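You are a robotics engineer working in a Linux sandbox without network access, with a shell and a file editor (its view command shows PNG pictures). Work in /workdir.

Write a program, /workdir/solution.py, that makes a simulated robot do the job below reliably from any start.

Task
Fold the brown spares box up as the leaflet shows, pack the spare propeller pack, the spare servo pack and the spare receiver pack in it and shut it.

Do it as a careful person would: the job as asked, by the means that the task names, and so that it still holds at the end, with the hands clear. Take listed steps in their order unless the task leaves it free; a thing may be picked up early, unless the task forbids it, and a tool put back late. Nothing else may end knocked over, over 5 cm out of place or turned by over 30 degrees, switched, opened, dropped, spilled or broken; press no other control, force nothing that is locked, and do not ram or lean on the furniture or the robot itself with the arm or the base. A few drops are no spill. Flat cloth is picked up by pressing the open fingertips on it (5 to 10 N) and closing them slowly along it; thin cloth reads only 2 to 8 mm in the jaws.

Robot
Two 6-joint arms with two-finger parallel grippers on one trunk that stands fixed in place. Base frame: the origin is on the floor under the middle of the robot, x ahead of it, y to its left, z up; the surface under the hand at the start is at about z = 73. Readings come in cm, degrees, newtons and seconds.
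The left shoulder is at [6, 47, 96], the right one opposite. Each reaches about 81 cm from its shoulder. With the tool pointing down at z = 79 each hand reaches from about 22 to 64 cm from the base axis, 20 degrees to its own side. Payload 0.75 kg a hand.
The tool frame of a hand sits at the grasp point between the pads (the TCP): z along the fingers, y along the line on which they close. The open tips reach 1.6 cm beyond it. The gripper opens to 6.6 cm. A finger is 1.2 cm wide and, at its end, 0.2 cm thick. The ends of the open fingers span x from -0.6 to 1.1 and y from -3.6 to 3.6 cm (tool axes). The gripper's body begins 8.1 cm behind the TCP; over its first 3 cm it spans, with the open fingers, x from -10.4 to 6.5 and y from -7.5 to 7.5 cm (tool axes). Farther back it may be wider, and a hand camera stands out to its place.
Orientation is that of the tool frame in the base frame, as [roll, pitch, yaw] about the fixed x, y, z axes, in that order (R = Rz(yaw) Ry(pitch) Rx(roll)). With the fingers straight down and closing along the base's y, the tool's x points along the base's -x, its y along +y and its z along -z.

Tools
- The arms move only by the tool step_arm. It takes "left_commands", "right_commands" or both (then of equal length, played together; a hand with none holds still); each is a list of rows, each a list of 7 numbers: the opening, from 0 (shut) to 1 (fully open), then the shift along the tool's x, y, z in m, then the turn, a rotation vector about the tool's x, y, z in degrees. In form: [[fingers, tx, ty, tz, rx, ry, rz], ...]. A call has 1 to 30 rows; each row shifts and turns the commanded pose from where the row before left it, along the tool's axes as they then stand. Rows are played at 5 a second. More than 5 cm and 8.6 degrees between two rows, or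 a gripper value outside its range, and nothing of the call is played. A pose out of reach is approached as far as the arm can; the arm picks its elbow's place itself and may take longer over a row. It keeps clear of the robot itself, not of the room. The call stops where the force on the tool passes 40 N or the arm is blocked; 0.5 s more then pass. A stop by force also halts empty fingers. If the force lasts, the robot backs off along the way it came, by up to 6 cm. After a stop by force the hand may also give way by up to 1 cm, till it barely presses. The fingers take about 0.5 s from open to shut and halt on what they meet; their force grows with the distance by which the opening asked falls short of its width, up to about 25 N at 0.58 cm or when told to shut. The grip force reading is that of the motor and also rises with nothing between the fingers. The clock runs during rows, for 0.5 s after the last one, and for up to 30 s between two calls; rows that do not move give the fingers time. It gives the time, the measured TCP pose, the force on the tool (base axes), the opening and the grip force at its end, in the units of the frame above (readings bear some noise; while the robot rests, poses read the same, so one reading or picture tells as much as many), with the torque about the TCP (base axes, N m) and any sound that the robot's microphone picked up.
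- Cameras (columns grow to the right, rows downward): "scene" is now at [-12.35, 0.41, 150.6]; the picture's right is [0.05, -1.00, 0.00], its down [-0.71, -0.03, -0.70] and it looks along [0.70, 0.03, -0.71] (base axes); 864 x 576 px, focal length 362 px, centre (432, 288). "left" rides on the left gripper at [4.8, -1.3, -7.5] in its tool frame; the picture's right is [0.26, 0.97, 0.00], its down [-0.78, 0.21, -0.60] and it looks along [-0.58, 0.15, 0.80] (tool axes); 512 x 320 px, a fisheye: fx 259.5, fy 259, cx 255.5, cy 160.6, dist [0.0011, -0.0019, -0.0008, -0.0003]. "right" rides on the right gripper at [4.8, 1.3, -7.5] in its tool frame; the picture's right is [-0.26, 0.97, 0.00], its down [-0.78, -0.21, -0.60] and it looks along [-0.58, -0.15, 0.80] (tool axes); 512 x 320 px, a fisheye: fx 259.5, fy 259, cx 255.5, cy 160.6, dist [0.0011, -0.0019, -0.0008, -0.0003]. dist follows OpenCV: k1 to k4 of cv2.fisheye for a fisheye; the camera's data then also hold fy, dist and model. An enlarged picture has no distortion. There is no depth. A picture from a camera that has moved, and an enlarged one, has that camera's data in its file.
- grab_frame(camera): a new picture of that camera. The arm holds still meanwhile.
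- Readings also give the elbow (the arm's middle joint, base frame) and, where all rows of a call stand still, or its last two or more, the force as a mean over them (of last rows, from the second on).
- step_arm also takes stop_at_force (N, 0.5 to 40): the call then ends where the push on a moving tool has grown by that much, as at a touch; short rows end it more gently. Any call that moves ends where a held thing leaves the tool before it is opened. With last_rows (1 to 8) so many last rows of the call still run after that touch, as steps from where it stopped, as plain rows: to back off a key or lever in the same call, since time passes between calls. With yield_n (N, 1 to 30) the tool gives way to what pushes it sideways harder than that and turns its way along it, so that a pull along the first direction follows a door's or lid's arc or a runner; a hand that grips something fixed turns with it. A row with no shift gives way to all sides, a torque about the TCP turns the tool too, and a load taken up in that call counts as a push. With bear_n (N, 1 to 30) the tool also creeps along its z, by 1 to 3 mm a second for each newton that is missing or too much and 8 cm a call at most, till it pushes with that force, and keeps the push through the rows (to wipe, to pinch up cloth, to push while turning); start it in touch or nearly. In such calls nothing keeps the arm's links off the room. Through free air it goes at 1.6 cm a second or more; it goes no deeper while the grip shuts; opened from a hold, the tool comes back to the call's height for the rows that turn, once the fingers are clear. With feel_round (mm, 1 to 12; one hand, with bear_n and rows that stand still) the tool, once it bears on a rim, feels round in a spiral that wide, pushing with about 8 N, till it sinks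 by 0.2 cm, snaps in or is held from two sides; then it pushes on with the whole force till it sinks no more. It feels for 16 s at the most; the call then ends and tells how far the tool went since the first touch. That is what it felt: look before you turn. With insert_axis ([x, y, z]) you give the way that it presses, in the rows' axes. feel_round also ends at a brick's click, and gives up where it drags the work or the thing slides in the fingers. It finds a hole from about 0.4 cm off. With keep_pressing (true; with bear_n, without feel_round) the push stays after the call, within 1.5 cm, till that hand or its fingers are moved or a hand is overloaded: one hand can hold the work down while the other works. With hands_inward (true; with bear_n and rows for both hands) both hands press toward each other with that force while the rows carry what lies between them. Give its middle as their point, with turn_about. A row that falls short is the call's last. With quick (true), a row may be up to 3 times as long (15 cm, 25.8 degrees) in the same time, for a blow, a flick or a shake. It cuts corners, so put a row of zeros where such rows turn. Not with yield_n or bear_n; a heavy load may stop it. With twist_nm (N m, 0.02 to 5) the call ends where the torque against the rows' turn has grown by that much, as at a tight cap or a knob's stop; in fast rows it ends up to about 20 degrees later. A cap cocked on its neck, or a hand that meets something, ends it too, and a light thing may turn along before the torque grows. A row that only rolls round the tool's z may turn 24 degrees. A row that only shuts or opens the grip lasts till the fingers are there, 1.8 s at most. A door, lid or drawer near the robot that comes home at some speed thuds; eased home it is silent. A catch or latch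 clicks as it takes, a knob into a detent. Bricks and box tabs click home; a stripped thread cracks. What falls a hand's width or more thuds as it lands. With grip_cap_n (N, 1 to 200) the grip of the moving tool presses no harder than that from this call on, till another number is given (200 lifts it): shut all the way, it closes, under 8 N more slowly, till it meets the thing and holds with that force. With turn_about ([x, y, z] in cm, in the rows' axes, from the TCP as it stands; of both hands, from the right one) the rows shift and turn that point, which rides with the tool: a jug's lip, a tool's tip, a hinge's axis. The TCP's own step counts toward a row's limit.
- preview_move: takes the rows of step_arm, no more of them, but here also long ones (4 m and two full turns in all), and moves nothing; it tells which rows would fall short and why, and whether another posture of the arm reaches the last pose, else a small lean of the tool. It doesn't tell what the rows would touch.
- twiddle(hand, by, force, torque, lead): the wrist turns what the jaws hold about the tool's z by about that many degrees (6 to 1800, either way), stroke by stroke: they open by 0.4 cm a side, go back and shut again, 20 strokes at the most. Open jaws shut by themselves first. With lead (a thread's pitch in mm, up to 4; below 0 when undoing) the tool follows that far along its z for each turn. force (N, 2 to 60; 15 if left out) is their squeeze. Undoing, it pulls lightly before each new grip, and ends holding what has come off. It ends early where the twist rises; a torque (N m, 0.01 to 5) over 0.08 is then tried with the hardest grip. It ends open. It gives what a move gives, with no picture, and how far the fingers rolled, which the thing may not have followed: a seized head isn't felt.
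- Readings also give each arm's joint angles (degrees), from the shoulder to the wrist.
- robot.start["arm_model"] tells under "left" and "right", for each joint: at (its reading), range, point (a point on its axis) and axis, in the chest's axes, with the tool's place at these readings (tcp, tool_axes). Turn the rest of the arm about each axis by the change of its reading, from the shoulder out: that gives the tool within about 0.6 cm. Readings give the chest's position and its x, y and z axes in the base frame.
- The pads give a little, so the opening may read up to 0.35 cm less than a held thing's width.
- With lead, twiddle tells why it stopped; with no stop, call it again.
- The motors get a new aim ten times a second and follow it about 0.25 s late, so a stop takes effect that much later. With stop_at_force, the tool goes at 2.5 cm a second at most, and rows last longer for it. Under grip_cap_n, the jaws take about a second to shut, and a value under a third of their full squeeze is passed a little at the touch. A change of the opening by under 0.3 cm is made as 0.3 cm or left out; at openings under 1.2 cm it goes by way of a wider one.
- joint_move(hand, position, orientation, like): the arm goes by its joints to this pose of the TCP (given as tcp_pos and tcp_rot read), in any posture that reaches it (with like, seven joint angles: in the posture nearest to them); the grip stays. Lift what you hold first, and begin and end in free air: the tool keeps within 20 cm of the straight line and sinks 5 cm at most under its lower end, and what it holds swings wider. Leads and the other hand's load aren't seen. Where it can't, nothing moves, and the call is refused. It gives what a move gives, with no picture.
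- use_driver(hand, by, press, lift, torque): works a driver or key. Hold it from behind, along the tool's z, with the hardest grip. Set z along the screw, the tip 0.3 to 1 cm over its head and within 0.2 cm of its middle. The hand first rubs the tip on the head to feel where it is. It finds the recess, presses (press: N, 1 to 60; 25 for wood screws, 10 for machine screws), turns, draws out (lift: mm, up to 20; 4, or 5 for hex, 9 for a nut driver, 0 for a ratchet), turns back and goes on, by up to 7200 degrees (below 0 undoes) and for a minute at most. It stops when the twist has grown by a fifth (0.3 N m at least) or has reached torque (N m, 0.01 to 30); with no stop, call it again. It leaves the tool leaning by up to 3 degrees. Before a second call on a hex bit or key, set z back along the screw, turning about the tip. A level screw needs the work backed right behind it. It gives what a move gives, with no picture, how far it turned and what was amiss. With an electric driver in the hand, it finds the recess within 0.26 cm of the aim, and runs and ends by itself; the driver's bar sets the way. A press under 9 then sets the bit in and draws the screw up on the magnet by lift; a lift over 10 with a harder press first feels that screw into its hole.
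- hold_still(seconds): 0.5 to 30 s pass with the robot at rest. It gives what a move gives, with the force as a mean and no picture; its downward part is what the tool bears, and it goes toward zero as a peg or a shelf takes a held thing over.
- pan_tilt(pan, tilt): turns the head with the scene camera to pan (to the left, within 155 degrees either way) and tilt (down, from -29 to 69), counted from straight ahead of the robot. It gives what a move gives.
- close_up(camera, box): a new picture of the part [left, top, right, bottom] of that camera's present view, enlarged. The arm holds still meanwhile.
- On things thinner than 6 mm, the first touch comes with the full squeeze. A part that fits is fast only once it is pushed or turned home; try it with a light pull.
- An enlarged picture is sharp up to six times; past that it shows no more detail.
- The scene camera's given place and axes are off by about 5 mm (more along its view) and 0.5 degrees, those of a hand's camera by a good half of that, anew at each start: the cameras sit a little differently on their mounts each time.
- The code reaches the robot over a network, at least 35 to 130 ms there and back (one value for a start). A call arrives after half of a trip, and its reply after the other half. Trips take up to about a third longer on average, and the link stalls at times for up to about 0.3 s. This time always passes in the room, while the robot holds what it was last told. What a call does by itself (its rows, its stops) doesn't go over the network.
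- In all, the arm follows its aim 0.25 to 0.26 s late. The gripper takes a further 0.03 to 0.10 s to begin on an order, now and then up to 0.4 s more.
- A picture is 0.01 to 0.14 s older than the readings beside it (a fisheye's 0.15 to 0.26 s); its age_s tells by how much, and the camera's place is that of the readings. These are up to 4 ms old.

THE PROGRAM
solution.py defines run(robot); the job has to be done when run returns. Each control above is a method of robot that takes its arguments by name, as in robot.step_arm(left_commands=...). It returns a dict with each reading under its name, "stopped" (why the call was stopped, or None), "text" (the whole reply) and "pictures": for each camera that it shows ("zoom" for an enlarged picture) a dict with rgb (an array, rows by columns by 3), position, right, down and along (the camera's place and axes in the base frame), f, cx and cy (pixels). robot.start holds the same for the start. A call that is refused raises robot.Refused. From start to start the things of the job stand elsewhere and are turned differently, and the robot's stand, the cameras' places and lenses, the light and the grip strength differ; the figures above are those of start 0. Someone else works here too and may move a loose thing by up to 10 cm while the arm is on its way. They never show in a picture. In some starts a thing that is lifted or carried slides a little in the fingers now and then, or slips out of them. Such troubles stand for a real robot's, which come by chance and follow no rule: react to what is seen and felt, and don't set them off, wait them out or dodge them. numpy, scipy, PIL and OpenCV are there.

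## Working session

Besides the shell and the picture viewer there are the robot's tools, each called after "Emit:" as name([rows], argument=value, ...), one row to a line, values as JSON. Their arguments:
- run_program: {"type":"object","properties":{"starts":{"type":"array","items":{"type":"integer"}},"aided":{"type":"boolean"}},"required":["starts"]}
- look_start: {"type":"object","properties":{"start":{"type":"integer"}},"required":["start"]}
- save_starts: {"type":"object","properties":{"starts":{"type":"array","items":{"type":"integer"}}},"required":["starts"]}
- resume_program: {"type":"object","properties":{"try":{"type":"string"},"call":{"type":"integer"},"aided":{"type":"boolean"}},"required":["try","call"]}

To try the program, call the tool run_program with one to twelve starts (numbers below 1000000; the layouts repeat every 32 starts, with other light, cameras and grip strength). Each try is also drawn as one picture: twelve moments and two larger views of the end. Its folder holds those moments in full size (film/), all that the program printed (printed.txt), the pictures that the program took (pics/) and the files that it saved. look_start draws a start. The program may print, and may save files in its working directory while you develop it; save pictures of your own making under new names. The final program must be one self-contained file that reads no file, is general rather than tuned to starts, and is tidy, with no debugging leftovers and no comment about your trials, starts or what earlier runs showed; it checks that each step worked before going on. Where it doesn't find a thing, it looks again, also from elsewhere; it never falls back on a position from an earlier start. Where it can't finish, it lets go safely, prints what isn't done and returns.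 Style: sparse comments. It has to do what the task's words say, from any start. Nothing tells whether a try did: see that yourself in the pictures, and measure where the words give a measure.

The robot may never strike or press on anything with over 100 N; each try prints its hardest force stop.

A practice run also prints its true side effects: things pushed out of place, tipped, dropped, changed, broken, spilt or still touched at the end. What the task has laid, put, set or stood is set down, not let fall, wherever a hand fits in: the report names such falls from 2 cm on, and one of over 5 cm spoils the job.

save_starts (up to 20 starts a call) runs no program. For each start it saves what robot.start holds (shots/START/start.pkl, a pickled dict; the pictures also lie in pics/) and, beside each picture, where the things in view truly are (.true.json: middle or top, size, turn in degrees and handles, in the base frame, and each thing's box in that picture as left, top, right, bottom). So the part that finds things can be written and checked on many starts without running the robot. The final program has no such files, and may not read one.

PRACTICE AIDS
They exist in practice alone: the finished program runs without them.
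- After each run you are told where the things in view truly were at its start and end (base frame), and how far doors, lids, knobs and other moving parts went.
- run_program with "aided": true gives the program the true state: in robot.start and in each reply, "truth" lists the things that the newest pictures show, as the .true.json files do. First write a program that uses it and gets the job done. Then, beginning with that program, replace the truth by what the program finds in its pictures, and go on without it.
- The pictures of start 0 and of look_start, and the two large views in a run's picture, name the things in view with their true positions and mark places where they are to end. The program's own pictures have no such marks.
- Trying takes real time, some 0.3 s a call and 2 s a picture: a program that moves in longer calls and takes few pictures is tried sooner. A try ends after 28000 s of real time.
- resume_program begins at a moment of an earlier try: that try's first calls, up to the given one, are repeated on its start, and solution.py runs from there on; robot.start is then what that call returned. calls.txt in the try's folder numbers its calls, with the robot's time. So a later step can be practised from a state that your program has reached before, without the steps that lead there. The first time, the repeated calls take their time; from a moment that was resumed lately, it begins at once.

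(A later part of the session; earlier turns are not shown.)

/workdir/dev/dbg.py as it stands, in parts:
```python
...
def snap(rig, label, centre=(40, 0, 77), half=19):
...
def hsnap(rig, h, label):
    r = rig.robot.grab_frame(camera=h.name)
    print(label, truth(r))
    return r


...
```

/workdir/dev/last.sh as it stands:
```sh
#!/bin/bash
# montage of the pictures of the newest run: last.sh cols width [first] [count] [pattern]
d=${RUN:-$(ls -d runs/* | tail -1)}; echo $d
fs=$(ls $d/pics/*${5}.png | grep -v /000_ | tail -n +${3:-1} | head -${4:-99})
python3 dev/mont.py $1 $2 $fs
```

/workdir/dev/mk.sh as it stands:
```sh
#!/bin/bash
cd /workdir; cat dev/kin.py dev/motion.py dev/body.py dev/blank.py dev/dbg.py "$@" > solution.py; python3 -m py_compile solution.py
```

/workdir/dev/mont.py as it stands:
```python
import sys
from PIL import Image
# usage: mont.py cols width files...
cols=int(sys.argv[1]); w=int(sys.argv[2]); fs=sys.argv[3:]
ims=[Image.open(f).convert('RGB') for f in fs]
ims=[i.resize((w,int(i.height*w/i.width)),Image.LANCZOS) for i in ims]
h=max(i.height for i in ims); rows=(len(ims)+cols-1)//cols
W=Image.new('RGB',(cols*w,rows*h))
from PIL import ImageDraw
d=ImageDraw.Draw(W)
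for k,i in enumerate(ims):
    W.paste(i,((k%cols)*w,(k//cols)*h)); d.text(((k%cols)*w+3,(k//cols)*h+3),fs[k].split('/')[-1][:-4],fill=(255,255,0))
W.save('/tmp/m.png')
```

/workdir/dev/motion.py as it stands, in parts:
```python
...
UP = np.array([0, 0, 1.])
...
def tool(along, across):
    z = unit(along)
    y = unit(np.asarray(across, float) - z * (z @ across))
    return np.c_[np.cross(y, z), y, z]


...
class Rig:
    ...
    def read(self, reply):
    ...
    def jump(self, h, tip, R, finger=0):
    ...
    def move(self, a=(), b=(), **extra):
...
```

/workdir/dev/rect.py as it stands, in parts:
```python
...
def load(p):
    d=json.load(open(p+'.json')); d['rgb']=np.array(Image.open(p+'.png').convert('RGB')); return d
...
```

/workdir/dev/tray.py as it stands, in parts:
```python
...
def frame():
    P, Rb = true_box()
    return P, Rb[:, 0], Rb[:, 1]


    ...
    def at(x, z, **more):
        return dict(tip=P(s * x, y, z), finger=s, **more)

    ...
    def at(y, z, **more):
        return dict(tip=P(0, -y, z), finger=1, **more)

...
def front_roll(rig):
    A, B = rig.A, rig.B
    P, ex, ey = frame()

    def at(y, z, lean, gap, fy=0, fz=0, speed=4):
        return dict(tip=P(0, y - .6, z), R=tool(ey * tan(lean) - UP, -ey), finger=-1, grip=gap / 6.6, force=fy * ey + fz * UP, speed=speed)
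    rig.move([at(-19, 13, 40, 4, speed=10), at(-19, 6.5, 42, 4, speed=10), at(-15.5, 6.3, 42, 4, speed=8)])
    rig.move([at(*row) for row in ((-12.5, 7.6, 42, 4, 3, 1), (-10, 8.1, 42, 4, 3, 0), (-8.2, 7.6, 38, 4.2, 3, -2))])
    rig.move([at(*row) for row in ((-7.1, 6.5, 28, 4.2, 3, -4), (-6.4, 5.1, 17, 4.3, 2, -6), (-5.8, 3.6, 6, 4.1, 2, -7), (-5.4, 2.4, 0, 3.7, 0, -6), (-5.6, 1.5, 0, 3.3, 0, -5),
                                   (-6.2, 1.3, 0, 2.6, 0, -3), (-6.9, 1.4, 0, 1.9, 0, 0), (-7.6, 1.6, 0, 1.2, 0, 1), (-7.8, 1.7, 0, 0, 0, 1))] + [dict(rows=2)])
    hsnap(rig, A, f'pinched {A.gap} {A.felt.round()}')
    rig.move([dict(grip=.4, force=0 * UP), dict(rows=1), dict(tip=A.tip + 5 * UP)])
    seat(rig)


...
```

```bash
cd /workdir && cat runs/035_start1/printed.txt; cat runs/035_start1/calls.txt | tail -40; ls runs/035_start1; ls runs/036_start1/pics; cat runs/036_start1/calls.txt | tail -18
```

```text
start box 39.6,6.1,179 rs=86 ls=87 rfe=91 lfe=90 fw=44 top=15 iw=2 rbe=-11 lbe=-13
(-5.4, 2.4, 0) y=-5.8 z=2.6 gap=3.7 F=[-4.0, 4.0, 5.0] box 39.6,6.1,179 rs=91 ls=90 rfe=93 lfe=92 fw=91 top=98 iw=34
  >> stopped in row 3 (left hand): the held thing left the tool; the commanded pose is now the measured one
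  before [(array([39.62, 13.87, 76.25]), array([ 0.5, -0.5,  2.5]))]
  after [(array([39.62, 13.84, 76.27]), array([-0.33, -0.55,  1.66]))]
(-5.6, 1.5, 0) y=-6.1 z=1.7 gap=3.2 F=[-0.0, 1.0, 3.0] box 39.7,6.0,179 rfe=91 iw=48
  >> stopped in row 2 (left hand): the held thing left the tool; the commanded pose is now the measured one
  before [(array([40.02, 13.73, 76.28]), array([-1.6,  0.8,  1.3]))]
  after [(array([40.03, 13.78, 76.28]), array([-0.51,  0.55,  0.97]))]
(-6.2, 1.2, 0) y=-6.5 z=1.7 gap=2.5 F=[1.0, -2.0, 4.0] box 39.7,5.7,178 lfe=90 iw=57
(-6.9, 1.2, 0) y=-6.9 z=2.0 gap=2.0 F=[1.0, -3.0, -4.0] box 39.8,5.6,177 t1 fw=89 top=90 iw=72
(-7.6, 1.3, 0) y=-7.4 z=2.4 gap=1.4 F=[3.0, -5.0, -4.0] box 39.9,5.6,177 t2 rs=88 ls=88 top=75 iw=95 bw=2
(-8.2, 1.3, 0) y=-7.9 z=2.4 gap=0.9 F=[3.0, -4.0, -3.0] box 39.9,5.6,176 t1 top=73 iw=108
(-8.2, 1.3, 0) y=-8.1 z=2.2 gap=0.9 F=[2.0, -3.0, 1.0] box 39.8,5.7,176 t1 
pinched box 39.8,5.7,176 t1 
end A err[0.29, -0.06, 0.93] F[0.0, 0.6, -2.7] B err[0.02, 0.04, -0.22] F[4.3, 4.1, -3.0]  hands 8.7 plat 19.4 17.7 q [87, 0, 64, -42] [93, 57, 37, -92]
rolled box 39.9,5.7,176 top=77 iw=102 bw=0
133 192.1 s close_up
134 193.0 s joint_move
135 195.5 s step_arm
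136 196.5 s step_arm
137 198.0 s joint_move
138 200.6 s step_arm
139 202.4 s step_arm
140 204.0 s step_arm
141 205.5 s step_arm
142 207.7 s step_arm
143 207.8 s grab_frame
144 210.0 s step_arm
145 210.1 s grab_frame
146 214.7 s step_arm
147 214.7 s grab_frame
148 214.8 s grab_frame
149 214.9 s close_up
150 217.3 s step_arm
151 221.5 s step_arm
152 222.6 s step_arm
153 222.7 s grab_frame
154 224.5 s step_arm
155 225.6 s hold_still
156 226.8 s step_arm
157 226.9 s grab_frame
158 228.1 s step_arm
159 229.1 s hold_still
160 229.9 s step_arm
161 230.0 s grab_frame
162 231.7 s step_arm
163 231.8 s grab_frame
164 233.3 s step_arm
165 233.4 s grab_frame
166 234.5 s step_arm
167 234.6 s grab_frame
168 236.0 s step_arm
169 236.1 s grab_frame
170 236.1 s close_up
171 239.2 s step_arm
172 239.3 s close_up
calls.txt
film
film.png
log.pkl
pics
printed.txt
solution.py
178_left.json
178_left.png
179_scene.json
179_scene.png
180_zoom.json
180_zoom.png
184_left.json
184_left.png
189_left.json
189_left.png
191_left.json
191_left.png
193_left.json
193_left.png
195_zoom.json
195_zoom.png
146 214.7 s step_arm
147 214.7 s grab_frame
148 214.8 s grab_frame
149 214.9 s close_up
150 217.3 s step_arm
151 220.3 s step_arm
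152 224.1 s step_arm
153 224.2 s grab_frame
154 226.2 s step_arm
155 228.7 s step_arm
156 229.5 s step_arm
157 229.6 s grab_frame
158 231.0 s step_arm
159 231.1 s grab_frame
160 232.7 s step_arm
161 232.7 s grab_frame
162 235.1 s step_arm
163 235.2 s close_up
```

```bash
cd /workdir && grep -n "def front_roll" -A32 runs/035_start1/solution.py; python3 dev/mont.py 2 640 runs/036_start1/pics/184_left.png runs/036_start1/pics/189_left.png runs/035_start1/pics/*_left.png 2>&1 | tail -1; ls runs/035_start1/pics; python3 - <<'E'
import pickle,numpy as np
for r in ('035','036'):
    L=pickle.load(open(f'runs/{r}_start1/log.pkl','rb'))
    print(r)
    for e in L:
        a=e['left']; print(np.round(a['aim'],2), np.round(a['read'][0],2), np.round(a['cmd'][0],2), a['felt'])
E
```

```text
537:def front_roll(rig):
538-    A, B = rig.A, rig.B
539-    P, ex, ey = frame()
540-
541-    def at(y, z, lean, gap, fy=0, fz=0, speed=4):
542-        return dict(tip=P(0, y - .6, z), R=tool(ey * tan(lean) - UP, -ey), finger=-1, grip=gap / 6.6, force=fy * ey + fz * UP, speed=speed)
543-    rig.move([at(-19, 13, 40, 4, speed=10), at(-19, 6.5, 42, 4, speed=10), at(-15.5, 6.3, 42, 4, speed=8)])
544-    rig.move([at(*row) for row in ((-12.5, 7.6, 42, 4, 3, 1), (-10, 8.1, 42, 4, 3, 0), (-8.2, 7.6, 38, 4.2, 3, -2), (-7.1, 6.5, 28, 4.2, 3, -4), (-6.4, 5.1, 17, 4.3, 2, -6),
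545-                                   (-5.8, 3.6, 6, 4.1, 2, -7))])
546-    for row in ((-5.4, 2.4, 0, 3.7, 0, -6), (-5.6, 1.5, 0, 3.3, 0, -5), (-6.2, 1.2, 0, 2.6, 0, -3), (-6.9, 1.2, 0, 1.9, 0, 0), (-7.6, 1.3, 0, 1.2, 0, 1), (-8.2, 1.3, 0, 0, 0, 1), (-8.2, 1.3, 0, 0, 0, -8)):
547-        rig.move([at(*row), dict(rows=1)])
548-        p = A.finger(-1) - P(0, 0)
549-        hsnap(rig, A, f'{row[:3]} y={p @ ey:.1f} z={p[2]:.1f} gap={A.gap:.1f} F={A.felt.round().tolist()}')
550-    snap(rig, 'pinched', P(0, -8, 3), 12)
551-    rig.move([dict(grip=.4, force=0 * UP), dict(rows=2), dict(tip=A.tip + 10 * UP)], [dict(rows=6), dict(force=0 * UP), dict(tip=B.tip + 9 * UP + 3 * ey)])
552-    tell(rig, 'end')
553-    snap(rig, 'rolled')
554-
555-def run(robot):
556-    rig = Rig(robot)
557-    snap(rig, 'start')
558-    front_roll(rig)
177_left.json
177_left.png
178_scene.json
178_scene.png
179_zoom.json
179_zoom.png
183_left.json
183_left.png
188_left.json
188_left.png
192_left.json
192_left.png
194_left.json
194_left.png
196_left.json
196_left.png
198_left.json
198_left.png
200_left.json
200_left.png
201_zoom.json
201_zoom.png
204_zoom.json
204_zoom.png
035
[39.91 23.68 77.96] [40.14 24.75 79.56] [39.38 24.65 86.7 ] [-3.4  2.1  2.8]
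[39.75 14.54 76.39] [39.39 14.16 78.22] [40.65 24.38 79.69] [-3.9  4.   7.4]
[39.74 13.95 75.4 ] [39.48 13.72 77.24] [39.68 14.06 77.95] [-3.8  4.1  5.2]
[39.74 13.95 74.5 ] [39.62 13.87 76.25] [39.96 13.71 76.99] [ 0.5 -0.5  2.5]
[39.74 13.95 74.5 ] [39.62 13.84 76.27] [39.96 13.71 76.99] [-0.33 -0.55  1.66]
[39.74 13.95 74.5 ] [39.86 13.76 76.27] [39.62 13.84 76.27] [-0.3  0.9  2.6]
[39.74 14.2  74.2 ] [40.02 13.73 76.28] [40.03 13.64 76.16] [-1.6  0.8  1.3]
[39.74 14.2  74.2 ] [40.03 13.78 76.28] [40.03 13.64 76.16] [-0.51  0.55  0.97]
[39.74 14.2  74.2 ] [40.08 13.81 76.27] [40.03 13.78 76.28] [ 0.9 -2.2  4.1]
[39.75 14.55 74.2 ] [40.28 14.04 76.6 ] [40.18 14.37 75.88] [ 1.  -2.8 -3.8]
[39.75 14.9  74.3 ] [40.42 14.27 76.97] [40.68 14.25 77.33] [ 2.8 -5.2 -3.7]
[39.75 14.9  74.3 ] [40.53 14.47 76.96] [40.73 14.56 77.53] [ 3.16 -4.12 -2.82]
[39.75 14.9  74.3 ] [40.42 14.6  76.8 ] [40.73 14.56 77.53] [ 1.7 -3.1  0.8]
[39.75 14.9  84.3 ] [40.27 14.85 86.83] [40.24 15.03 76.45] [ 0.   0.6 -2.7]
036
[39.91 23.68 77.96] [40.15 24.76 79.51] [39.35 24.64 86.71] [-3.4  1.2  1.5]
[39.78 16.55 79.31] [39.75 17.2  80.83] [40.65 24.38 79.69] [-5.3  3.8  3.4]
[39.75 14.5  74.7 ] [39.85 14.47 76.57] [39.97 16.59 81.11] [-1.94  3.06  0.35]
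[39.75 14.5  79.7 ] [39.75 14.49 81.54] [40.4  13.84 77.31] [ 1.3 -0.5 -2.3]
[39.85 14.6  78.2 ] [39.94 14.65 79.93] [40.48 13.77 83.16] [-0.3 -0.8  2.2]
[39.85 14.6  78.2 ] [39.95 14.69 79.7 ] [40.35 14.26 81.07] [-3.   1.5 10.2]
[39.85 14.6  78.2 ] [39.96 14.7  79.67] [40.14 14.91 79.51] [-2.05  2.13 17.5 ]
[39.85 14.6  78.2 ] [39.97 14.73 79.64] [39.82 15.22 78.78] [-3.93  2.79 25.58]
[39.85 14.6  82.2 ] [40.12 14.62 83.44] [39.38 15.63 77.82] [-0.3 -0.4 -3.4]
```

```bash
cd /workdir && cat > dev/r.py <<'E'

def run(robot):
    rig = Rig(robot)
    A, B = rig.A, rig.B
    def say(label):
        hsnap(rig, A, f"{label} gap {A.gap} grip {rig.last['left_gripper_force']} F {A.felt.round()} z {A.at[2]-73:.2f}")
    print(robot.start['text'])
    say('start')
    rig.read(robot.hold_still(seconds=2))
    say('waited')
    rig.read(robot.step_arm(left_commands=[[0, 0, 0, 0, 0, 0, 0]] * 3))
    say('shut again')
    for g in (1.2, .8, .4, 0):
        rig.read(robot.step_arm(left_commands=[[g / 6.6, 0, 0, 0, 0, 0, 0]] * 3))
        say(f'asked {g}')
    for k in range(3):
        rig.read(robot.step_arm(left_commands=[[0, 0, 0, -.003, 0, 0, 0]] + [[0, 0, 0, 0, 0, 0, 0]] * 2))
        say(f'up')
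E
dev/mk.sh dev/tray.py dev/back.py dev/r.py
```

```text
(no output)
```

Emit:
resume_program(try="036_start1", call=152, aided=true)

```text
start 1: the program ran to its end; ended at 237 s after 19 calls; force stops 0; side effects: spares box is still touched; spares box front is still touched; spares box inner is still touched; picture: runs/037_start1/film.png
truly, at the start (base frame, cm): brown spares box middle [43.8, 7.8, 73.1], turned -174.0 degrees; spare propeller pack middle [42.7, -34.8, 73.9], turned -165.0 degrees; brown spares box inside top [43.8, 7.6, 73.3], turned -174.0 degrees; spare servo pack middle [37.0, 32.9, 74.0], turned 39.0 degrees; spare receiver pack middle [47.3, 41.4, 74.0], turned 45.0 degrees; brown spares box inner wall middle [42.1, 24.6, 73.1], turned to 0.0 degrees (shut 90.0, open 0.0); brown spares box wall top middle [42.4, 22.0, 73.1], turned to -0.0 degrees (shut 90.0, open 0.0); brown spares box front wall middle [42.6, 19.3, 73.1], turned to -0.0 degrees (shut 90.0, open 0.0); brown spares box left front ear middle [53.6, 20.6, 73.1], turned to -0.0 degrees (shut 90.0, open 0.0); brown spares box right front ear middle [31.7, 18.4, 73.1], turned to -0.0 degrees (shut 90.0, open 0.0); brown spares box right back ear middle [34.0, -4.7, 73.1], turned to 0.0 degrees (shut 90.0, open 0.0); brown spares box left side middle [54.8, 8.9, 73.1], turned to 0.0 degrees (shut 90.0, open 0.0); brown spares box right side middle [32.8, 6.7, 73.1], turned to 0.0 degrees (shut 90.0, open 0.0); brown spares box right lid wing middle [36.1, -15.9, 73.1], turned to 0.0 degrees (shut 90.0, open 0.0); brown spares box back wall middle [44.9, -3.7, 73.1], turned to -0.0 degrees (shut 90.0, open 0.0); brown spares box lid middle [46.0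, -14.6, 73.1], turned to 0.0 degrees (shut 90.0, open 0.0)
truly, at the end (base frame, cm): brown spares box middle [39.8, 5.9, 73.2], turned 178.0 degrees; spare propeller pack middle [42.7, -34.8, 73.9], turned -165.0 degrees; brown spares box inside top [39.8, 5.7, 73.3], turned 178.0 degrees; spare servo pack middle [37.0, 32.9, 74.0], turned 39.0 degrees; spare receiver pack middle [47.3, 41.4, 74.0], turned 45.0 degrees; brown spares box inner wall middle [40.1, 14.4, 75.8], turned to 111.7 degrees (shut 90.0, open 0.0); brown spares box front wall middle [40.1, 15.0, 75.6], turned to 90.4 degrees (shut 90.0, open 0.0); brown spares box wall top middle [40.1, 14.7, 78.0], turned to 68.3 degrees (shut 90.0, open 0.0); brown spares box back wall middle [39.4, -5.6, 73.1], turned to 0.3 degrees (shut 90.0, open 0.0); brown spares box right side middle [31.1, 6.2, 75.5], turned to 88.5 degrees (shut 90.0, open 0.0); brown spares box right back ear middle [30.2, -5.2, 75.5], turned to -10.8 degrees (shut 90.0, open 0.0); brown spares box left side middle [48.5, 5.6, 75.5], turned to 88.7 degrees (shut 90.0, open 0.0); brown spares box left back ear middle [48.7, -5.8, 75.5], turned to -13.3 degrees (shut 90.0, open 0.0); brown spares box lid middle [39.0, -16.6, 73.1], turned to -0.0 degrees (shut 90.0, open 0.0); brown spares box right lid wing middle [29.0, -16.6, 73.2], turned to 0.5 degrees (shut 90.0, open 0.0); brown spares box left lid wing middle [49.0, -17.3, 73.2], turned to 0.4 degrees (shut 90.0, open 0.0)
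truly, parts that move: brown spares box inner wall turns from 90 (shut) to 0 (open) degrees: 0 at the start, 0 to 111.7 on the way, 111.7 at the end; brown spares box wall top turns from 90 (shut) to 0 (open) degrees: -0 at the start, -0 to 82.6 on the way, 68.3 at the end; brown spares box front wall turns from 90 (shut) to 0 (open) degrees: -0 at the start, -0 to 90.6 on the way, 90.4 at the end; brown spares box left front ear turns from 90 (shut) to 0 (open) degrees: -0 at the start, -0 to 90.7 on the way, 89.9 at the end; brown spares box right front ear turns from 90 (shut) to 0 (open) degrees: -0 at the start, -0 to 91.4 on the way, 89.9 at the end; brown spares box right back ear turns from 90 (shut) to 0 (open) degrees: 0 at the start, -10.8 to 0 on the way, -10.8 at the end; brown spares box left side turns from 90 (shut) to 0 (open) degrees: 0 at the start, 0 to 88.8 on the way, 88.7 at the end; brown spares box right side turns from 90 (shut) to 0 (open) degrees: 0 at the start, 0 to 88.8 on the way, 88.5 at the end
time_s: 224.1
left_tcp_pos: [39.84, 14.45, 76.61]
left_tcp_rot: [-179.8, -0.1, 179.3]
left_wrist_force: [-1.8, 3.4, 0.3]
left_mean force: [-1.83, 3.08, -0.13]
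left_moment: [-0.5, 0.24, 0.04]
left_finger_gap: 1.83
left_gripper_force: 23.4
left_joint angles: [43.8, 39.3, 0.0, 89.6, 0.3, 51.1, 42.9]
left_elbow: [23.11, 30.69, 115.39]
right_tcp_pos: [39.54, 0.01, 75.14]
right_tcp_rot: [179.9, 41.9, -89.0]
right_wrist_force: [-0.6, -2.5, 8.3]
right_mean force: [-0.54, -2.32, 8.55]
right_moment: [-0.03, -0.04, 0.03]
right_finger_gap: 0.0
right_gripper_force: 25.8
right_joint angles: [44.9, 48.9, 0.0, 86.1, 67.4, 31.5, -101.8]
right_elbow: [24.79, -28.3, 111.19]
left joints allow a turn about the tool's z of: [210.0, -130.0]
chest position: [0.0, 0.02, 95.98]
chest axes: [[1.0, 0.0, 0.0001], [0.0, 1.0, 0.0], [-0.0001, 0.0, 1.0]]
head pan, tilt: [0.9, 56.6]
start gap 1.83 grip 23.4 F [-2.  3. -0.] z 2.01 box 39.7,6.0,179 rs=89 ls=89 rfe=91 lfe=91 fw=90 top=82 iw=81 rbe=-11 lbe=-13
waited gap 0.88 grip 19.8 F [-2.  4.  0.] z 2.08 box 39.8,5.9,178 top=69 iw=111
shut again gap 0.88 grip 20.0 F [-2.  4. -0.] z 2.08 box 39.8,5.9,178 
asked 1.2 gap 1.23 grip 2.3 F [-1.  3.  0.] z 2.08 box 39.8,5.9,178 iw=106
asked 0.8 gap 0.88 grip 20.3 F [-2.  4.  1.] z 2.09 box 39.8,5.9,178 iw=112
asked 0.4 gap 0.88 grip 20.5 F [-2.  4.  0.] z 2.09 box 39.8,5.9,178 
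asked 0 gap 0.88 grip 19.8 F [-2.  4.  0.] z 2.09 box 39.8,5.9,178 
up gap 0.86 grip 20.3 F [-0.  3. -2.] z 2.10 box 39.8,5.9,178 
up gap 0.86 grip 20.1 F [ 2.  0. -4.] z 2.12 box 39.8,5.9,178 
up gap 0.86 grip 19.9 F [ 3. -1. -5.] z 2.17 box 39.8,5.9,178
```

```bash
cd /workdir
python3 - <<'E'
s=open('dev/tray.py').read()
s=s.replace("""    hsnap(rig, A, f'pinched {A.gap} {A.felt.round()}')
""","""    for _ in range(4):
        rig.move([dict(rows=4)])
        if A.gap < 1:
            break
    hsnap(rig, A, f'pinched {A.gap} {A.felt.round()}')
    rig.move([dict(force=-10 * UP), dict(rows=2)])
    hsnap(rig, A, f'down {A.gap} {A.felt.round()}')
""")
open('dev/tray.py','w').write(s)
E
cat > dev/r.py <<'E'

def run(robot):
    rig = Rig(robot)
    snap(rig, 'start')
    front_roll(rig)
E
dev/mk.sh dev/tray.py dev/back.py dev/r.py
```

```text
(no output)
```

Emit:
resume_program(try="034_start1", call=147, aided=true)

```text
start 1: the program ran to its end; ended at 241 s after 20 calls; force stops 0; side effects: none; picture: runs/038_start1/film.png
truly, at the start (base frame, cm): brown spares box middle [43.8, 7.8, 73.1], turned -174.0 degrees; spare propeller pack middle [42.7, -34.8, 73.9], turned -165.0 degrees; brown spares box inside top [43.8, 7.6, 73.3], turned -174.0 degrees; spare servo pack middle [37.0, 32.9, 74.0], turned 39.0 degrees; spare receiver pack middle [47.3, 41.4, 74.0], turned 45.0 degrees; brown spares box inner wall middle [42.1, 24.6, 73.1], turned to 0.0 degrees (shut 90.0, open 0.0); brown spares box wall top middle [42.4, 22.0, 73.1], turned to -0.0 degrees (shut 90.0, open 0.0); brown spares box front wall middle [42.6, 19.3, 73.1], turned to -0.0 degrees (shut 90.0, open 0.0); brown spares box left front ear middle [53.6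, 20.6, 73.1], turned to -0.0 degrees (shut 90.0, open 0.0); brown spares box right front ear middle [31.7, 18.4, 73.1], turned to -0.0 degrees (shut 90.0, open 0.0); brown spares box right back ear middle [34.0, -4.7, 73.1], turned to 0.0 degrees (shut 90.0, open 0.0); brown spares box left side middle [54.8, 8.9, 73.1], turned to 0.0 degrees (shut 90.0, open 0.0); brown spares box right side middle [32.8, 6.7, 73.1], turned to 0.0 degrees (shut 90.0, open 0.0); brown spares box right lid wing middle [36.1, -15.9, 73.1], turned to 0.0 degrees (shut 90.0, open 0.0); brown spares box back wall middle [44.9, -3.7, 73.1], turned to -0.0 degrees (shut 90.0, open 0.0); brown spares box lid middle [46.0, -14.6, 73.1], turned to 0.0 degrees (shut 90.0, open 0.0)
truly, at the end (base frame, cm): brown spares box middle [40.1, 6.1, 73.2], turned 180.0 degrees; spare propeller pack middle [42.7, -34.8, 73.9], turned -165.0 degrees; brown spares box inside top [40.1, 5.9, 73.3], turned 180.0 degrees; spare servo pack middle [37.0, 32.9, 74.0], turned 39.0 degrees; spare receiver pack middle [47.3, 41.4, 74.0], turned 45.0 degrees; brown spares box wall top middle [40.2, 15.0, 78.0], turned to 70.4 degrees (shut 90.0, open 0.0); brown spares box inner wall middle [40.2, 14.5, 75.8], turned to 105.4 degrees (shut 90.0, open 0.0); brown spares box front wall middle [40.2, 15.3, 75.5], turned to 89.5 degrees (shut 90.0, open 0.0); brown spares box back wall middle [40.1, -5.4, 73.2], turned to -0.0 degrees (shut 90.0, open 0.0); brown spares box right front ear middle [34.4, 15.0, 75.6], turned to 89.6 degrees (shut 90.0, open 0.0); brown spares box right back ear middle [30.9, -5.3, 75.5], turned to -10.8 degrees (shut 90.0, open 0.0); brown spares box left back ear middle [49.4, -5.3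, 75.5], turned to -13.2 degrees (shut 90.0, open 0.0); brown spares box right side middle [31.4, 6.1, 75.5], turned to 88.5 degrees (shut 90.0, open 0.0); brown spares box left side middle [48.9, 6.1, 75.5], turned to 88.7 degrees (shut 90.0, open 0.0); brown spares box lid middle [40.0, -16.4, 73.1], turned to 0.0 degrees (shut 90.0, open 0.0); brown spares box right lid wing middle [30.0, -16.7, 73.2], turned to 0.5 degrees (shut 90.0, open 0.0)
truly, parts that move: brown spares box inner wall turns from 90 (shut) to 0 (open) degrees: 0 at the start, 0 to 110.9 on the way, 105.4 at the end; brown spares box wall top turns from 90 (shut) to 0 (open) degrees: -0 at the start, -0 to 83 on the way, 70.4 at the end; brown spares box front wall turns from 90 (shut) to 0 (open) degrees: -0 at the start, -0 to 90.6 on the way, 89.5 at the end; brown spares box left front ear turns from 90 (shut) to 0 (open) degrees: -0 at the start, -0 to 91 on the way, 89.6 at the end; brown spares box right front ear turns from 90 (shut) to 0 (open) degrees: -0 at the start, -0 to 91.4 on the way, 89.6 at the end; brown spares box right back ear turns from 90 (shut) to 0 (open) degrees: 0 at the start, -10.8 to 0 on the way, -10.8 at the end; brown spares box left side turns from 90 (shut) to 0 (open) degrees: 0 at the start, 0 to 88.9 on the way, 88.7 at the end; brown spares box right side turns from 90 (shut) to 0 (open) degrees: 0 at the start, 0 to 88.8 on the way, 88.5 at the end
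start box 39.6,6.1,179 rs=86 ls=87 rfe=91 lfe=90 fw=44 top=15 iw=2 rbe=-11 lbe=-13
pinched 0.88 [-2.  4.  2.] box 39.8,5.9,178 rs=89 ls=89 fw=90 top=69 iw=111
down 0.88 [-2.  4. 12.] box 39.8,5.9,178 
touch z=5.29 y=-8.66 [ 2. -2. 11.] box 39.8,5.9,178 iw=106
press z=5.28 [-1. -0. 14.] box 39.8,5.9,178 
press z=5.26 [ 0. -1. 23.] box 39.8,5.9,178 
seated box 40.1,6.1,180
```

```bash
cd /workdir && ls runs/038_start1/pics; python3 dev/mont.py 2 760 $(ls runs/038_start1/pics/*.png | tail -6 | sed -n '1p;3p;5p;6p')
```

```text
178_left.json
178_left.png
179_scene.json
179_scene.png
180_zoom.json
180_zoom.png
188_left.json
188_left.png
190_left.json
190_left.png
193_left.json
193_left.png
195_left.json
195_left.png
197_left.json
197_left.png
200_zoom.json
200_zoom.png
```

View /tmp/m.png

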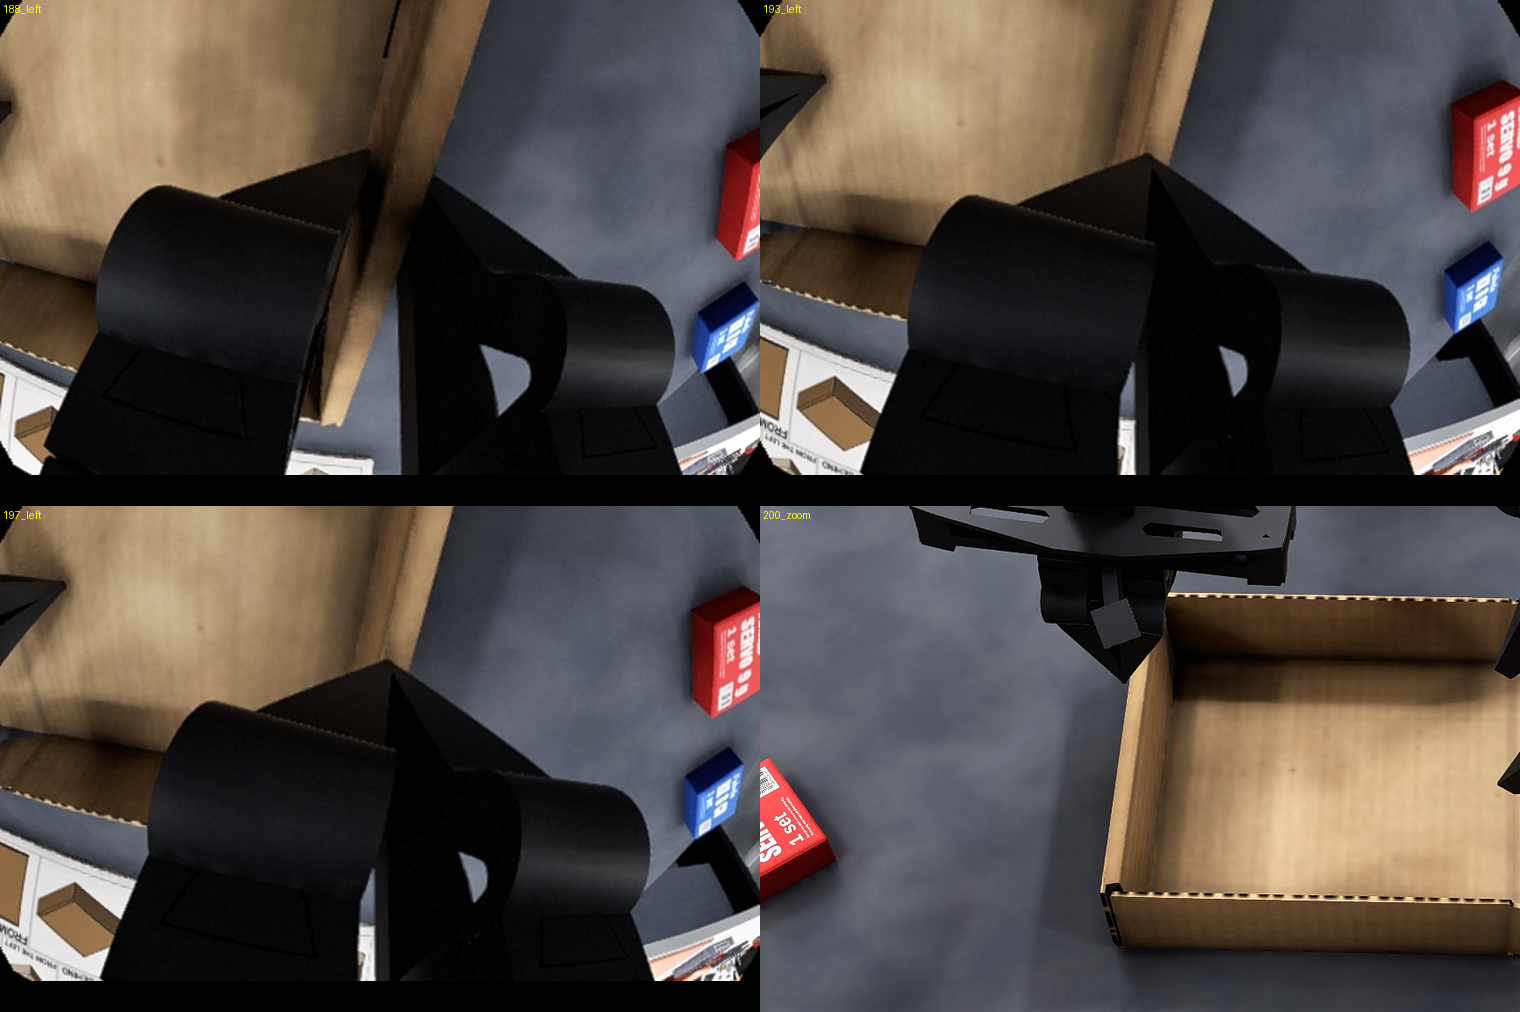

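```bash
cd /workdir && tail -2 runs/038_start1/calls.txt; cat > dev/r.py <<'E'

def run(robot):
    rig = Rig(robot)
    A, B = rig.A, rig.B
    A.grip = 0
    snap(rig, 'start')
    P, ex, ey = frame()
    R = tool(-UP, -ex)
    rig.move([dict(tip=P(0, -8.4, 7), R=R, grip=0), dict(rows=2), dict(tip=P(0, -8.4, 5.3), speed=3), dict(force=-6 * UP), dict(rows=1)])
    hsnap(rig, A, f'touch z={A.at[2] - 73:.2f} y={(A.at - P(0, 0)) @ ey:.2f} {A.felt.round()}')
    for f in (12, 20, 26):
        rig.move([dict(force=-f * UP), dict(rows=4)])
        hsnap(rig, A, f'press z={A.at[2] - 73:.2f} y={(A.at - P(0, 0)) @ ey:.2f} {A.felt.round()}')
    print(rig.last['text'])
    print(rig.last.keys())
    snap(rig, 'pressed', P(0, -8, 3), 12)
    rig.move([dict(force=0 * UP), dict(tip=A.tip + 4 * UP)])
    snap(rig, 'seated', P(0, -8, 3), 12)
E
dev/mk.sh dev/tray.py dev/back.py dev/r.py
```

```text
166 241.1 s step_arm
167 241.2 s close_up
```

Emit:
resume_program(try="038_start1", call=166, aided=true)

```text
start 1: the program ran to its end; ended at 255 s after 13 calls; force stops 0; side effects: none; picture: runs/039_start1/film.png
truly, at the start (base frame, cm): brown spares box middle [43.8, 7.8, 73.1], turned -174.0 degrees; spare propeller pack middle [42.7, -34.8, 73.9], turned -165.0 degrees; brown spares box inside top [43.8, 7.6, 73.3], turned -174.0 degrees; spare servo pack middle [37.0, 32.9, 74.0], turned 39.0 degrees; spare receiver pack middle [47.3, 41.4, 74.0], turned 45.0 degrees; brown spares box inner wall middle [42.1, 24.6, 73.1], turned to 0.0 degrees (shut 90.0, open 0.0); brown spares box wall top middle [42.4, 22.0, 73.1], turned to -0.0 degrees (shut 90.0, open 0.0); brown spares box front wall middle [42.6, 19.3, 73.1], turned to -0.0 degrees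 (shut 90.0, open 0.0); brown spares box left front ear middle [53.6, 20.6, 73.1], turned to -0.0 degrees (shut 90.0, open 0.0); brown spares box right front ear middle [31.7, 18.4, 73.1], turned to -0.0 degrees (shut 90.0, open 0.0); brown spares box right back ear middle [34.0, -4.7, 73.1], turned to 0.0 degrees (shut 90.0, open 0.0); brown spares box left side middle [54.8, 8.9, 73.1], turned to 0.0 degrees (shut 90.0, open 0.0); brown spares box right side middle [32.8, 6.7, 73.1], turned to 0.0 degrees (shut 90.0, open 0.0); brown spares box right lid wing middle [36.1, -15.9, 73.1], turned to 0.0 degrees (shut 90.0, open 0.0); brown spares box back wall middle [44.9, -3.7, 73.1], turned to -0.0 degrees (shut 90.0, open 0.0); brown spares box lid middle [46.0, -14.6, 73.1], turned to 0.0 degrees (shut 90.0, open 0.0)
truly, at the end (base frame, cm): brown spares box middle [40.1, 6.1, 73.2], turned 180.0 degrees; spare propeller pack middle [42.7, -34.8, 73.9], turned -165.0 degrees; brown spares box inside top [40.1, 5.9, 73.3], turned 180.0 degrees; spare servo pack middle [37.0, 32.9, 74.0], turned 39.0 degrees; spare receiver pack middle [47.3, 41.4, 74.0], turned 45.0 degrees; brown spares box wall top middle [40.2, 15.0, 78.0], turned to 70.3 degrees (shut 90.0, open 0.0); brown spares box inner wall middle [40.2, 14.5, 75.8], turned to 104.9 degrees (shut 90.0, open 0.0); brown spares box front wall middle [40.2, 15.3, 75.5], turned to 89.4 degrees (shut 90.0, open 0.0); brown spares box back wall middle [40.1, -5.4, 73.2], turned to -0.1 degrees (shut 90.0, open 0.0); brown spares box right back ear middle [30.9, -5.3, 75.5], turned to -10.8 degrees (shut 90.0, open 0.0); brown spares box right front ear middle [34.4, 15.0, 75.6], turned to 89.6 degrees (shut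 90.0, open 0.0); brown spares box left back ear middle [49.4, -5.3, 75.5], turned to -13.2 degrees (shut 90.0, open 0.0); brown spares box right side middle [31.4, 6.1, 75.5], turned to 88.5 degrees (shut 90.0, open 0.0); brown spares box left side middle [48.9, 6.1, 75.5], turned to 88.6 degrees (shut 90.0, open 0.0); brown spares box lid middle [40.0, -16.4, 73.1], turned to 0.1 degrees (shut 90.0, open 0.0); brown spares box right lid wing middle [30.0, -16.7, 73.2], turned to 0.5 degrees (shut 90.0, open 0.0)
truly, parts that move: brown spares box inner wall turns from 90 (shut) to 0 (open) degrees: 0 at the start, 0 to 110.9 on the way, 104.9 at the end; brown spares box wall top turns from 90 (shut) to 0 (open) degrees: -0 at the start, -0 to 83 on the way, 70.3 at the end; brown spares box front wall turns from 90 (shut) to 0 (open) degrees: -0 at the start, -0 to 90.6 on the way, 89.4 at the end; brown spares box left front ear turns from 90 (shut) to 0 (open) degrees: -0 at the start, -0 to 91 on the way, 89.6 at the end; brown spares box right front ear turns from 90 (shut) to 0 (open) degrees: -0 at the start, -0 to 91.4 on the way, 89.6 at the end; brown spares box right back ear turns from 90 (shut) to 0 (open) degrees: 0 at the start, -10.8 to 0 on the way, -10.8 at the end; brown spares box left side turns from 90 (shut) to 0 (open) degrees: 0 at the start, 0 to 88.9 on the way, 88.6 at the end; brown spares box right side turns from 90 (shut) to 0 (open) degrees: 0 at the start, 0 to 88.8 on the way, 88.5 at the end
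start box 40.1,6.1,180 rs=88 ls=89 rfe=90 lfe=90 fw=90 top=70 iw=105 rbe=-11 lbe=-13
touch z=5.49 y=-8.43 [0. 0. 1.] box 40.1,6.1,180 
press z=5.27 y=-8.53 [ 1. -1. 10.] box 40.1,6.1,180 
press z=5.25 y=-8.53 [ 2. -2. 18.] box 40.1,6.1,180 
press z=5.24 y=-8.56 [-2.  1. 22.] box 40.1,6.1,180 
time_s: 252.2
left_tcp_pos: [39.93, 14.4, 79.84]
left_tcp_rot: [-179.9, -0.2, 90.1]
left_wrist_force: [-2.5, 2.1, 22.4]
left_mean force: [-2.1, 1.48, 22.47]
left_moment: [0.07, -0.09, 0.04]
left_finger_gap: 0.0
left_gripper_force: 26.3
left_joint angles: [43.9, 35.9, 0.0, 88.6, -0.1, 55.7, -46.0]
left_elbow: [22.17, 31.51, 116.8]
right_tcp_pos: [38.78, -3.36, 82.69]
right_tcp_rot: [178.6, 40.5, -89.7]
right_wrist_force: [2.4, 2.8, -3.6]
right_mean force: [2.61, 2.53, -2.73]
right_moment: [0.04, -0.03, -0.02]
right_finger_gap: 6.58
right_gripper_force: 0.0
right_joint angles: [42.7, 35.3, 0.0, 94.3, 57.2, 36.0, -91.8]
right_elbow: [22.31, -32.02, 116.99]
left joints allow a turn about the tool's z of: [130.0, -220.0]
chest position: [-0.01, 0.01, 95.98]
chest axes: [[1.0, 0.0, 0.0003], [0.0, 1.0, 0.0001], [-0.0003, -0.0001, 1.0]]
head pan, tilt: [0.9, 56.6]
dict_keys(['stopped', 'text', 'time_s', 'left_tcp_pos', 'left_tcp_rot', 'left_wrist_force', 'left_mean force', 'left_moment', 'left_finger_gap', 'left_gripper_force', 'left_joint angles', 'left_elbow', 'right_tcp_pos', 'right_tcp_rot', 'right_wrist_force', 'right_mean force', 'right_moment', 'right_finger_gap', 'right_gripper_force', 'right_joint angles', 'right_elbow', "left joints allow a turn about the tool's z of", 'chest position', 'chest axes', 'head pan, tilt', 'truth', 'pictures'])
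pressed box 40.1,6.1,180 
seated box 40.1,6.1,180
```

```bash
cd /workdir && tail -2 runs/039_start1/calls.txt; cat > dev/r.py <<'E'

def run(robot):
    rig = Rig(robot)
    A, B = rig.A, rig.B
    snap(rig, 'start')
    P, ex, ey = frame()
    rig.move([dict(tip=P(0, -20, 14))], [dict(tip=P(0, 0, 8))])
    R = tool(-UP - ey * .3, -ex)
    print(R[:, 0], ey)
    if R[:, 0] @ ey < 0:
        R = tool(-UP - ey * .3, ex)
    rig.jump(B, P(0, 0, 8), R)
    rig.move([], [dict(tip=P(0, -3, 1.5), grip=1)])
    r = hsnap(rig, B, 'look')
    for box in ([60, 20, 260, 145], [250, 20, 450, 145], [60, 100, 260, 225], [250, 100, 450, 225]):
        robot.close_up(camera='right', box=box)
E
dev/mk.sh dev/tray.py dev/back.py dev/r.py
```

```text
178 255.2 s step_arm
179 255.2 s close_up
```

Emit:
resume_program(try="039_start1", call=178, aided=true)

```text
start 1: the program crashed; ended at 259 s after 4 calls; force stops 0; side effects: none; picture: runs/040_start1/film.png
truly, at the start (base frame, cm): brown spares box middle [43.8, 7.8, 73.1], turned -174.0 degrees; spare propeller pack middle [42.7, -34.8, 73.9], turned -165.0 degrees; brown spares box inside top [43.8, 7.6, 73.3], turned -174.0 degrees; spare servo pack middle [37.0, 32.9, 74.0], turned 39.0 degrees; spare receiver pack middle [47.3, 41.4, 74.0], turned 45.0 degrees; brown spares box inner wall middle [42.1, 24.6, 73.1], turned to 0.0 degrees (shut 90.0, open 0.0); brown spares box wall top middle [42.4, 22.0, 73.1], turned to -0.0 degrees (shut 90.0, open 0.0); brown spares box front wall middle [42.6, 19.3, 73.1], turned to -0.0 degrees (shut 90.0, open 0.0); brown spares box left front ear middle [53.6, 20.6, 73.1], turned to -0.0 degrees (shut 90.0, open 0.0); brown spares box right front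 ear middle [31.7, 18.4, 73.1], turned to -0.0 degrees (shut 90.0, open 0.0); brown spares box right back ear middle [34.0, -4.7, 73.1], turned to 0.0 degrees (shut 90.0, open 0.0); brown spares box left side middle [54.8, 8.9, 73.1], turned to 0.0 degrees (shut 90.0, open 0.0); brown spares box right side middle [32.8, 6.7, 73.1], turned to 0.0 degrees (shut 90.0, open 0.0); brown spares box right lid wing middle [36.1, -15.9, 73.1], turned to 0.0 degrees (shut 90.0, open 0.0); brown spares box back wall middle [44.9, -3.7, 73.1], turned to -0.0 degrees (shut 90.0, open 0.0); brown spares box lid middle [46.0, -14.6, 73.1], turned to 0.0 degrees (shut 90.0, open 0.0)
truly, at the end (base frame, cm): brown spares box middle [40.1, 6.1, 73.2], turned 180.0 degrees; spare propeller pack middle [42.7, -34.8, 73.9], turned -165.0 degrees; brown spares box inside top [40.1, 5.9, 73.3], turned 180.0 degrees; spare servo pack middle [37.0, 32.9, 74.0], turned 39.0 degrees; spare receiver pack middle [47.3, 41.4, 74.0], turned 45.0 degrees; brown spares box wall top middle [40.2, 15.0, 78.0], turned to 70.3 degrees (shut 90.0, open 0.0); brown spares box left side middle [48.9, 6.1, 75.5], turned to 88.6 degrees (shut 90.0, open 0.0); brown spares box inner wall middle [40.2, 14.5, 75.8], turned to 104.9 degrees (shut 90.0, open 0.0); brown spares box right side middle [31.4, 6.1, 75.5], turned to 88.5 degrees (shut 90.0, open 0.0); brown spares box front wall middle [40.2, 15.3, 75.5], turned to 89.4 degrees (shut 90.0, open 0.0); brown spares box right front ear middle [34.4, 15.0, 75.6], turned to 89.6 degrees (shut 90.0, open 0.0); brown spares box back wall middle [40.1, -5.4, 73.2], turned to -0.1 degrees (shut 90.0, open 0.0); brown spares box left back ear middle [49.4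, -5.3, 75.5], turned to -13.2 degrees (shut 90.0, open 0.0); brown spares box right back ear middle [30.9, -5.3, 75.5], turned to -10.8 degrees (shut 90.0, open 0.0); brown spares box lid middle [40.0, -16.4, 73.1], turned to 0.1 degrees (shut 90.0, open 0.0); brown spares box left lid wing middle [50.1, -16.8, 73.2], turned to 0.4 degrees (shut 90.0, open 0.0)
truly, parts that move: brown spares box inner wall turns from 90 (shut) to 0 (open) degrees: 0 at the start, 0 to 105.4 on the way, 104.9 at the end; brown spares box wall top turns from 90 (shut) to 0 (open) degrees: -0 at the start, -0 to 70.9 on the way, 70.3 at the end; brown spares box front wall turns from 90 (shut) to 0 (open) degrees: -0 at the start, -0 to 89.5 on the way, 89.4 at the end; brown spares box left front ear turns from 90 (shut) to 0 (open) degrees: -0 at the start, -0 to -0 on the way, -0 at the end; brown spares box right front ear turns from 90 (shut) to 0 (open) degrees: -0 at the start, -0 to 89.6 on the way, 89.6 at the end; brown spares box right back ear turns from 90 (shut) to 0 (open) degrees: 0 at the start, -10.8 to 0 on the way, -10.8 at the end; brown spares box left side turns from 90 (shut) to 0 (open) degrees: 0 at the start, 0 to 88.7 on the way, 88.6 at the end; brown spares box right side turns from 90 (shut) to 0 (open) degrees: 0 at the start, 0 to 88.5 on the way, 88.5 at the end
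start box 40.1,6.1,180 rs=88 ls=89 rfe=90 fw=89 top=70 iw=105 rbe=-11 lbe=-13
[1.17299889e-16 9.57826285e-01 2.87347886e-01] [-1.2246468e-16 -1.0000000e+00  0.0000000e+00]
Traceback (most recent call last):
  File "solution.py", line 706, in run
    rig.move([], [dict(tip=P(0, -3, 1.5), grip=1)])
    ~~~~~~~~^^^^^^^^^^^^^^^^^^^^^^^^^^^^^^^^^^^^^^^
  File "solution.py", line 204, in move
    poses = {h: h.rows(path) for h, path in ((self.A, a), (self.B, b)) if len(path) or h.force.any()}
                ~~~~~~^^^^^^
  File "solution.py", line 145, in rows
    raise Stuck(f'the {self.name} hand cannot reach {np.round(tip)}')
<run_path>.Stuck: the right hand cannot reach [40.  9. 74.]
```

```bash
cd /workdir && cat > dev/r.py <<'E'

def run(robot):
    rig = Rig(robot)
    A, B = rig.A, rig.B
    snap(rig, 'start')
    P, ex, ey = frame()
    rig.move([dict(tip=P(0, -8, 11))], [dict(tip=P(0, 22, 12))])
    R = tool(-UP, -ex)
    if R[:, 0] @ ey < 0:
        R = tool(-UP, ex)
    rig.jump(A, P(0, -3, 10), R)
    rig.move([dict(tip=P(0, -4, 1.2), grip=1)])
    r = hsnap(rig, A, 'look')
    for box in ([60, 20, 260, 145], [250, 20, 450, 145], [60, 100, 260, 225], [250, 100, 450, 225]):
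        robot.close_up(camera='left', box=box)
E
dev/mk.sh dev/tray.py dev/back.py dev/r.py
```

```text
(no output)
```

Emit:
resume_program(try="039_start1", call=178, aided=true)

```text
start 1: the program ran to its end; ended at 263 s after 10 calls; force stops 0; side effects: none; picture: runs/041_start1/film.png
truly, at the start (base frame, cm): brown spares box middle [43.8, 7.8, 73.1], turned -174.0 degrees; spare propeller pack middle [42.7, -34.8, 73.9], turned -165.0 degrees; brown spares box inside top [43.8, 7.6, 73.3], turned -174.0 degrees; spare servo pack middle [37.0, 32.9, 74.0], turned 39.0 degrees; spare receiver pack middle [47.3, 41.4, 74.0], turned 45.0 degrees; brown spares box inner wall middle [42.1, 24.6, 73.1], turned to 0.0 degrees (shut 90.0, open 0.0); brown spares box wall top middle [42.4, 22.0, 73.1], turned to -0.0 degrees (shut 90.0, open 0.0); brown spares box front wall middle [42.6, 19.3, 73.1], turned to -0.0 degrees (shut 90.0, open 0.0); brown spares box left front ear middle [53.6, 20.6, 73.1], turned to -0.0 degrees (shut 90.0, open 0.0); brown spares box right front ear middle [31.7, 18.4, 73.1], turned to -0.0 degrees (shut 90.0, open 0.0); brown spares box right back ear middle [34.0, -4.7, 73.1], turned to 0.0 degrees (shut 90.0, open 0.0); brown spares box left side middle [54.8, 8.9, 73.1], turned to 0.0 degrees (shut 90.0, open 0.0); brown spares box right side middle [32.8, 6.7, 73.1], turned to 0.0 degrees (shut 90.0, open 0.0); brown spares box right lid wing middle [36.1, -15.9, 73.1], turned to 0.0 degrees (shut 90.0, open 0.0); brown spares box back wall middle [44.9, -3.7, 73.1], turned to -0.0 degrees (shut 90.0, open 0.0); brown spares box lid middle [46.0, -14.6, 73.1], turned to 0.0 degrees (shut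 90.0, open 0.0)
truly, at the end (base frame, cm): brown spares box middle [40.1, 6.1, 73.2], turned 180.0 degrees; spare propeller pack middle [42.7, -34.8, 73.9], turned -165.0 degrees; brown spares box inside top [40.1, 5.9, 73.3], turned 180.0 degrees; spare servo pack middle [37.0, 32.9, 74.0], turned 39.0 degrees; spare receiver pack middle [47.3, 41.4, 74.0], turned 45.0 degrees; brown spares box inner wall middle [40.2, 14.5, 75.8], turned to 104.9 degrees (shut 90.0, open 0.0); brown spares box front wall middle [40.2, 15.3, 75.5], turned to 89.4 degrees (shut 90.0, open 0.0); brown spares box wall top middle [40.2, 15.0, 78.0], turned to 70.3 degrees (shut 90.0, open 0.0); brown spares box right side middle [31.4, 6.1, 75.5], turned to 88.5 degrees (shut 90.0, open 0.0); brown spares box left side middle [48.9, 6.1, 75.5], turned to 88.6 degrees (shut 90.0, open 0.0); brown spares box lid middle [40.0, -16.4, 73.1], turned to 0.1 degrees (shut 90.0, open 0.0); brown spares box back wall middle [40.1, -5.4, 73.2], turned to -0.1 degrees (shut 90.0, open 0.0); brown spares box left lid wing middle [50.1, -16.8, 73.2], turned to 0.4 degrees (shut 90.0, open 0.0); brown spares box lid flap middle [40.0, -27.0, 73.2], turned to 0.4 degrees (shut 90.0, open 0.0); brown spares box right lid wing middle [30.0, -16.7, 73.2], turned to 0.5 degrees (shut 90.0, open 0.0); brown spares box right back ear middle [30.9, -5.3, 75.5], turned to -10.8 degrees (shut 90.0, open 0.0)
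truly, parts that move: brown spares box inner wall turns from 90 (shut) to 0 (open) degrees: 0 at the start, 0 to 104.9 on the way, 104.9 at the end; brown spares box wall top turns from 90 (shut) to 0 (open) degrees: -0 at the start, -0 to 70.3 on the way, 70.3 at the end; brown spares box front wall turns from 90 (shut) to 0 (open) degrees: -0 at the start, -0 to 89.4 on the way, 89.4 at the end; brown spares box left front ear turns from 90 (shut) to 0 (open) degrees: -0 at the start, -0 to 89.6 on the way, 89.6 at the end; brown spares box right front ear turns from 90 (shut) to 0 (open) degrees: -0 at the start, -0 to 89.6 on the way, 89.6 at the end; brown spares box right back ear turns from 90 (shut) to 0 (open) degrees: 0 at the start, -10.8 to 0 on the way, -10.8 at the end; brown spares box left side turns from 90 (shut) to 0 (open) degrees: 0 at the start, 0 to 88.6 on the way, 88.6 at the end; brown spares box right side turns from 90 (shut) to 0 (open) degrees: 0 at the start, 0 to 88.5 on the way, 88.5 at the end
start box 40.1,6.1,180 rs=88 ls=89 rfe=90 fw=89 top=70 iw=105 rbe=-11 lbe=-13
look box 40.1,6.1,180
```

```bash
cd /workdir && dev/last.sh 2 760 4 5
```

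```text
runs/041_start1
```

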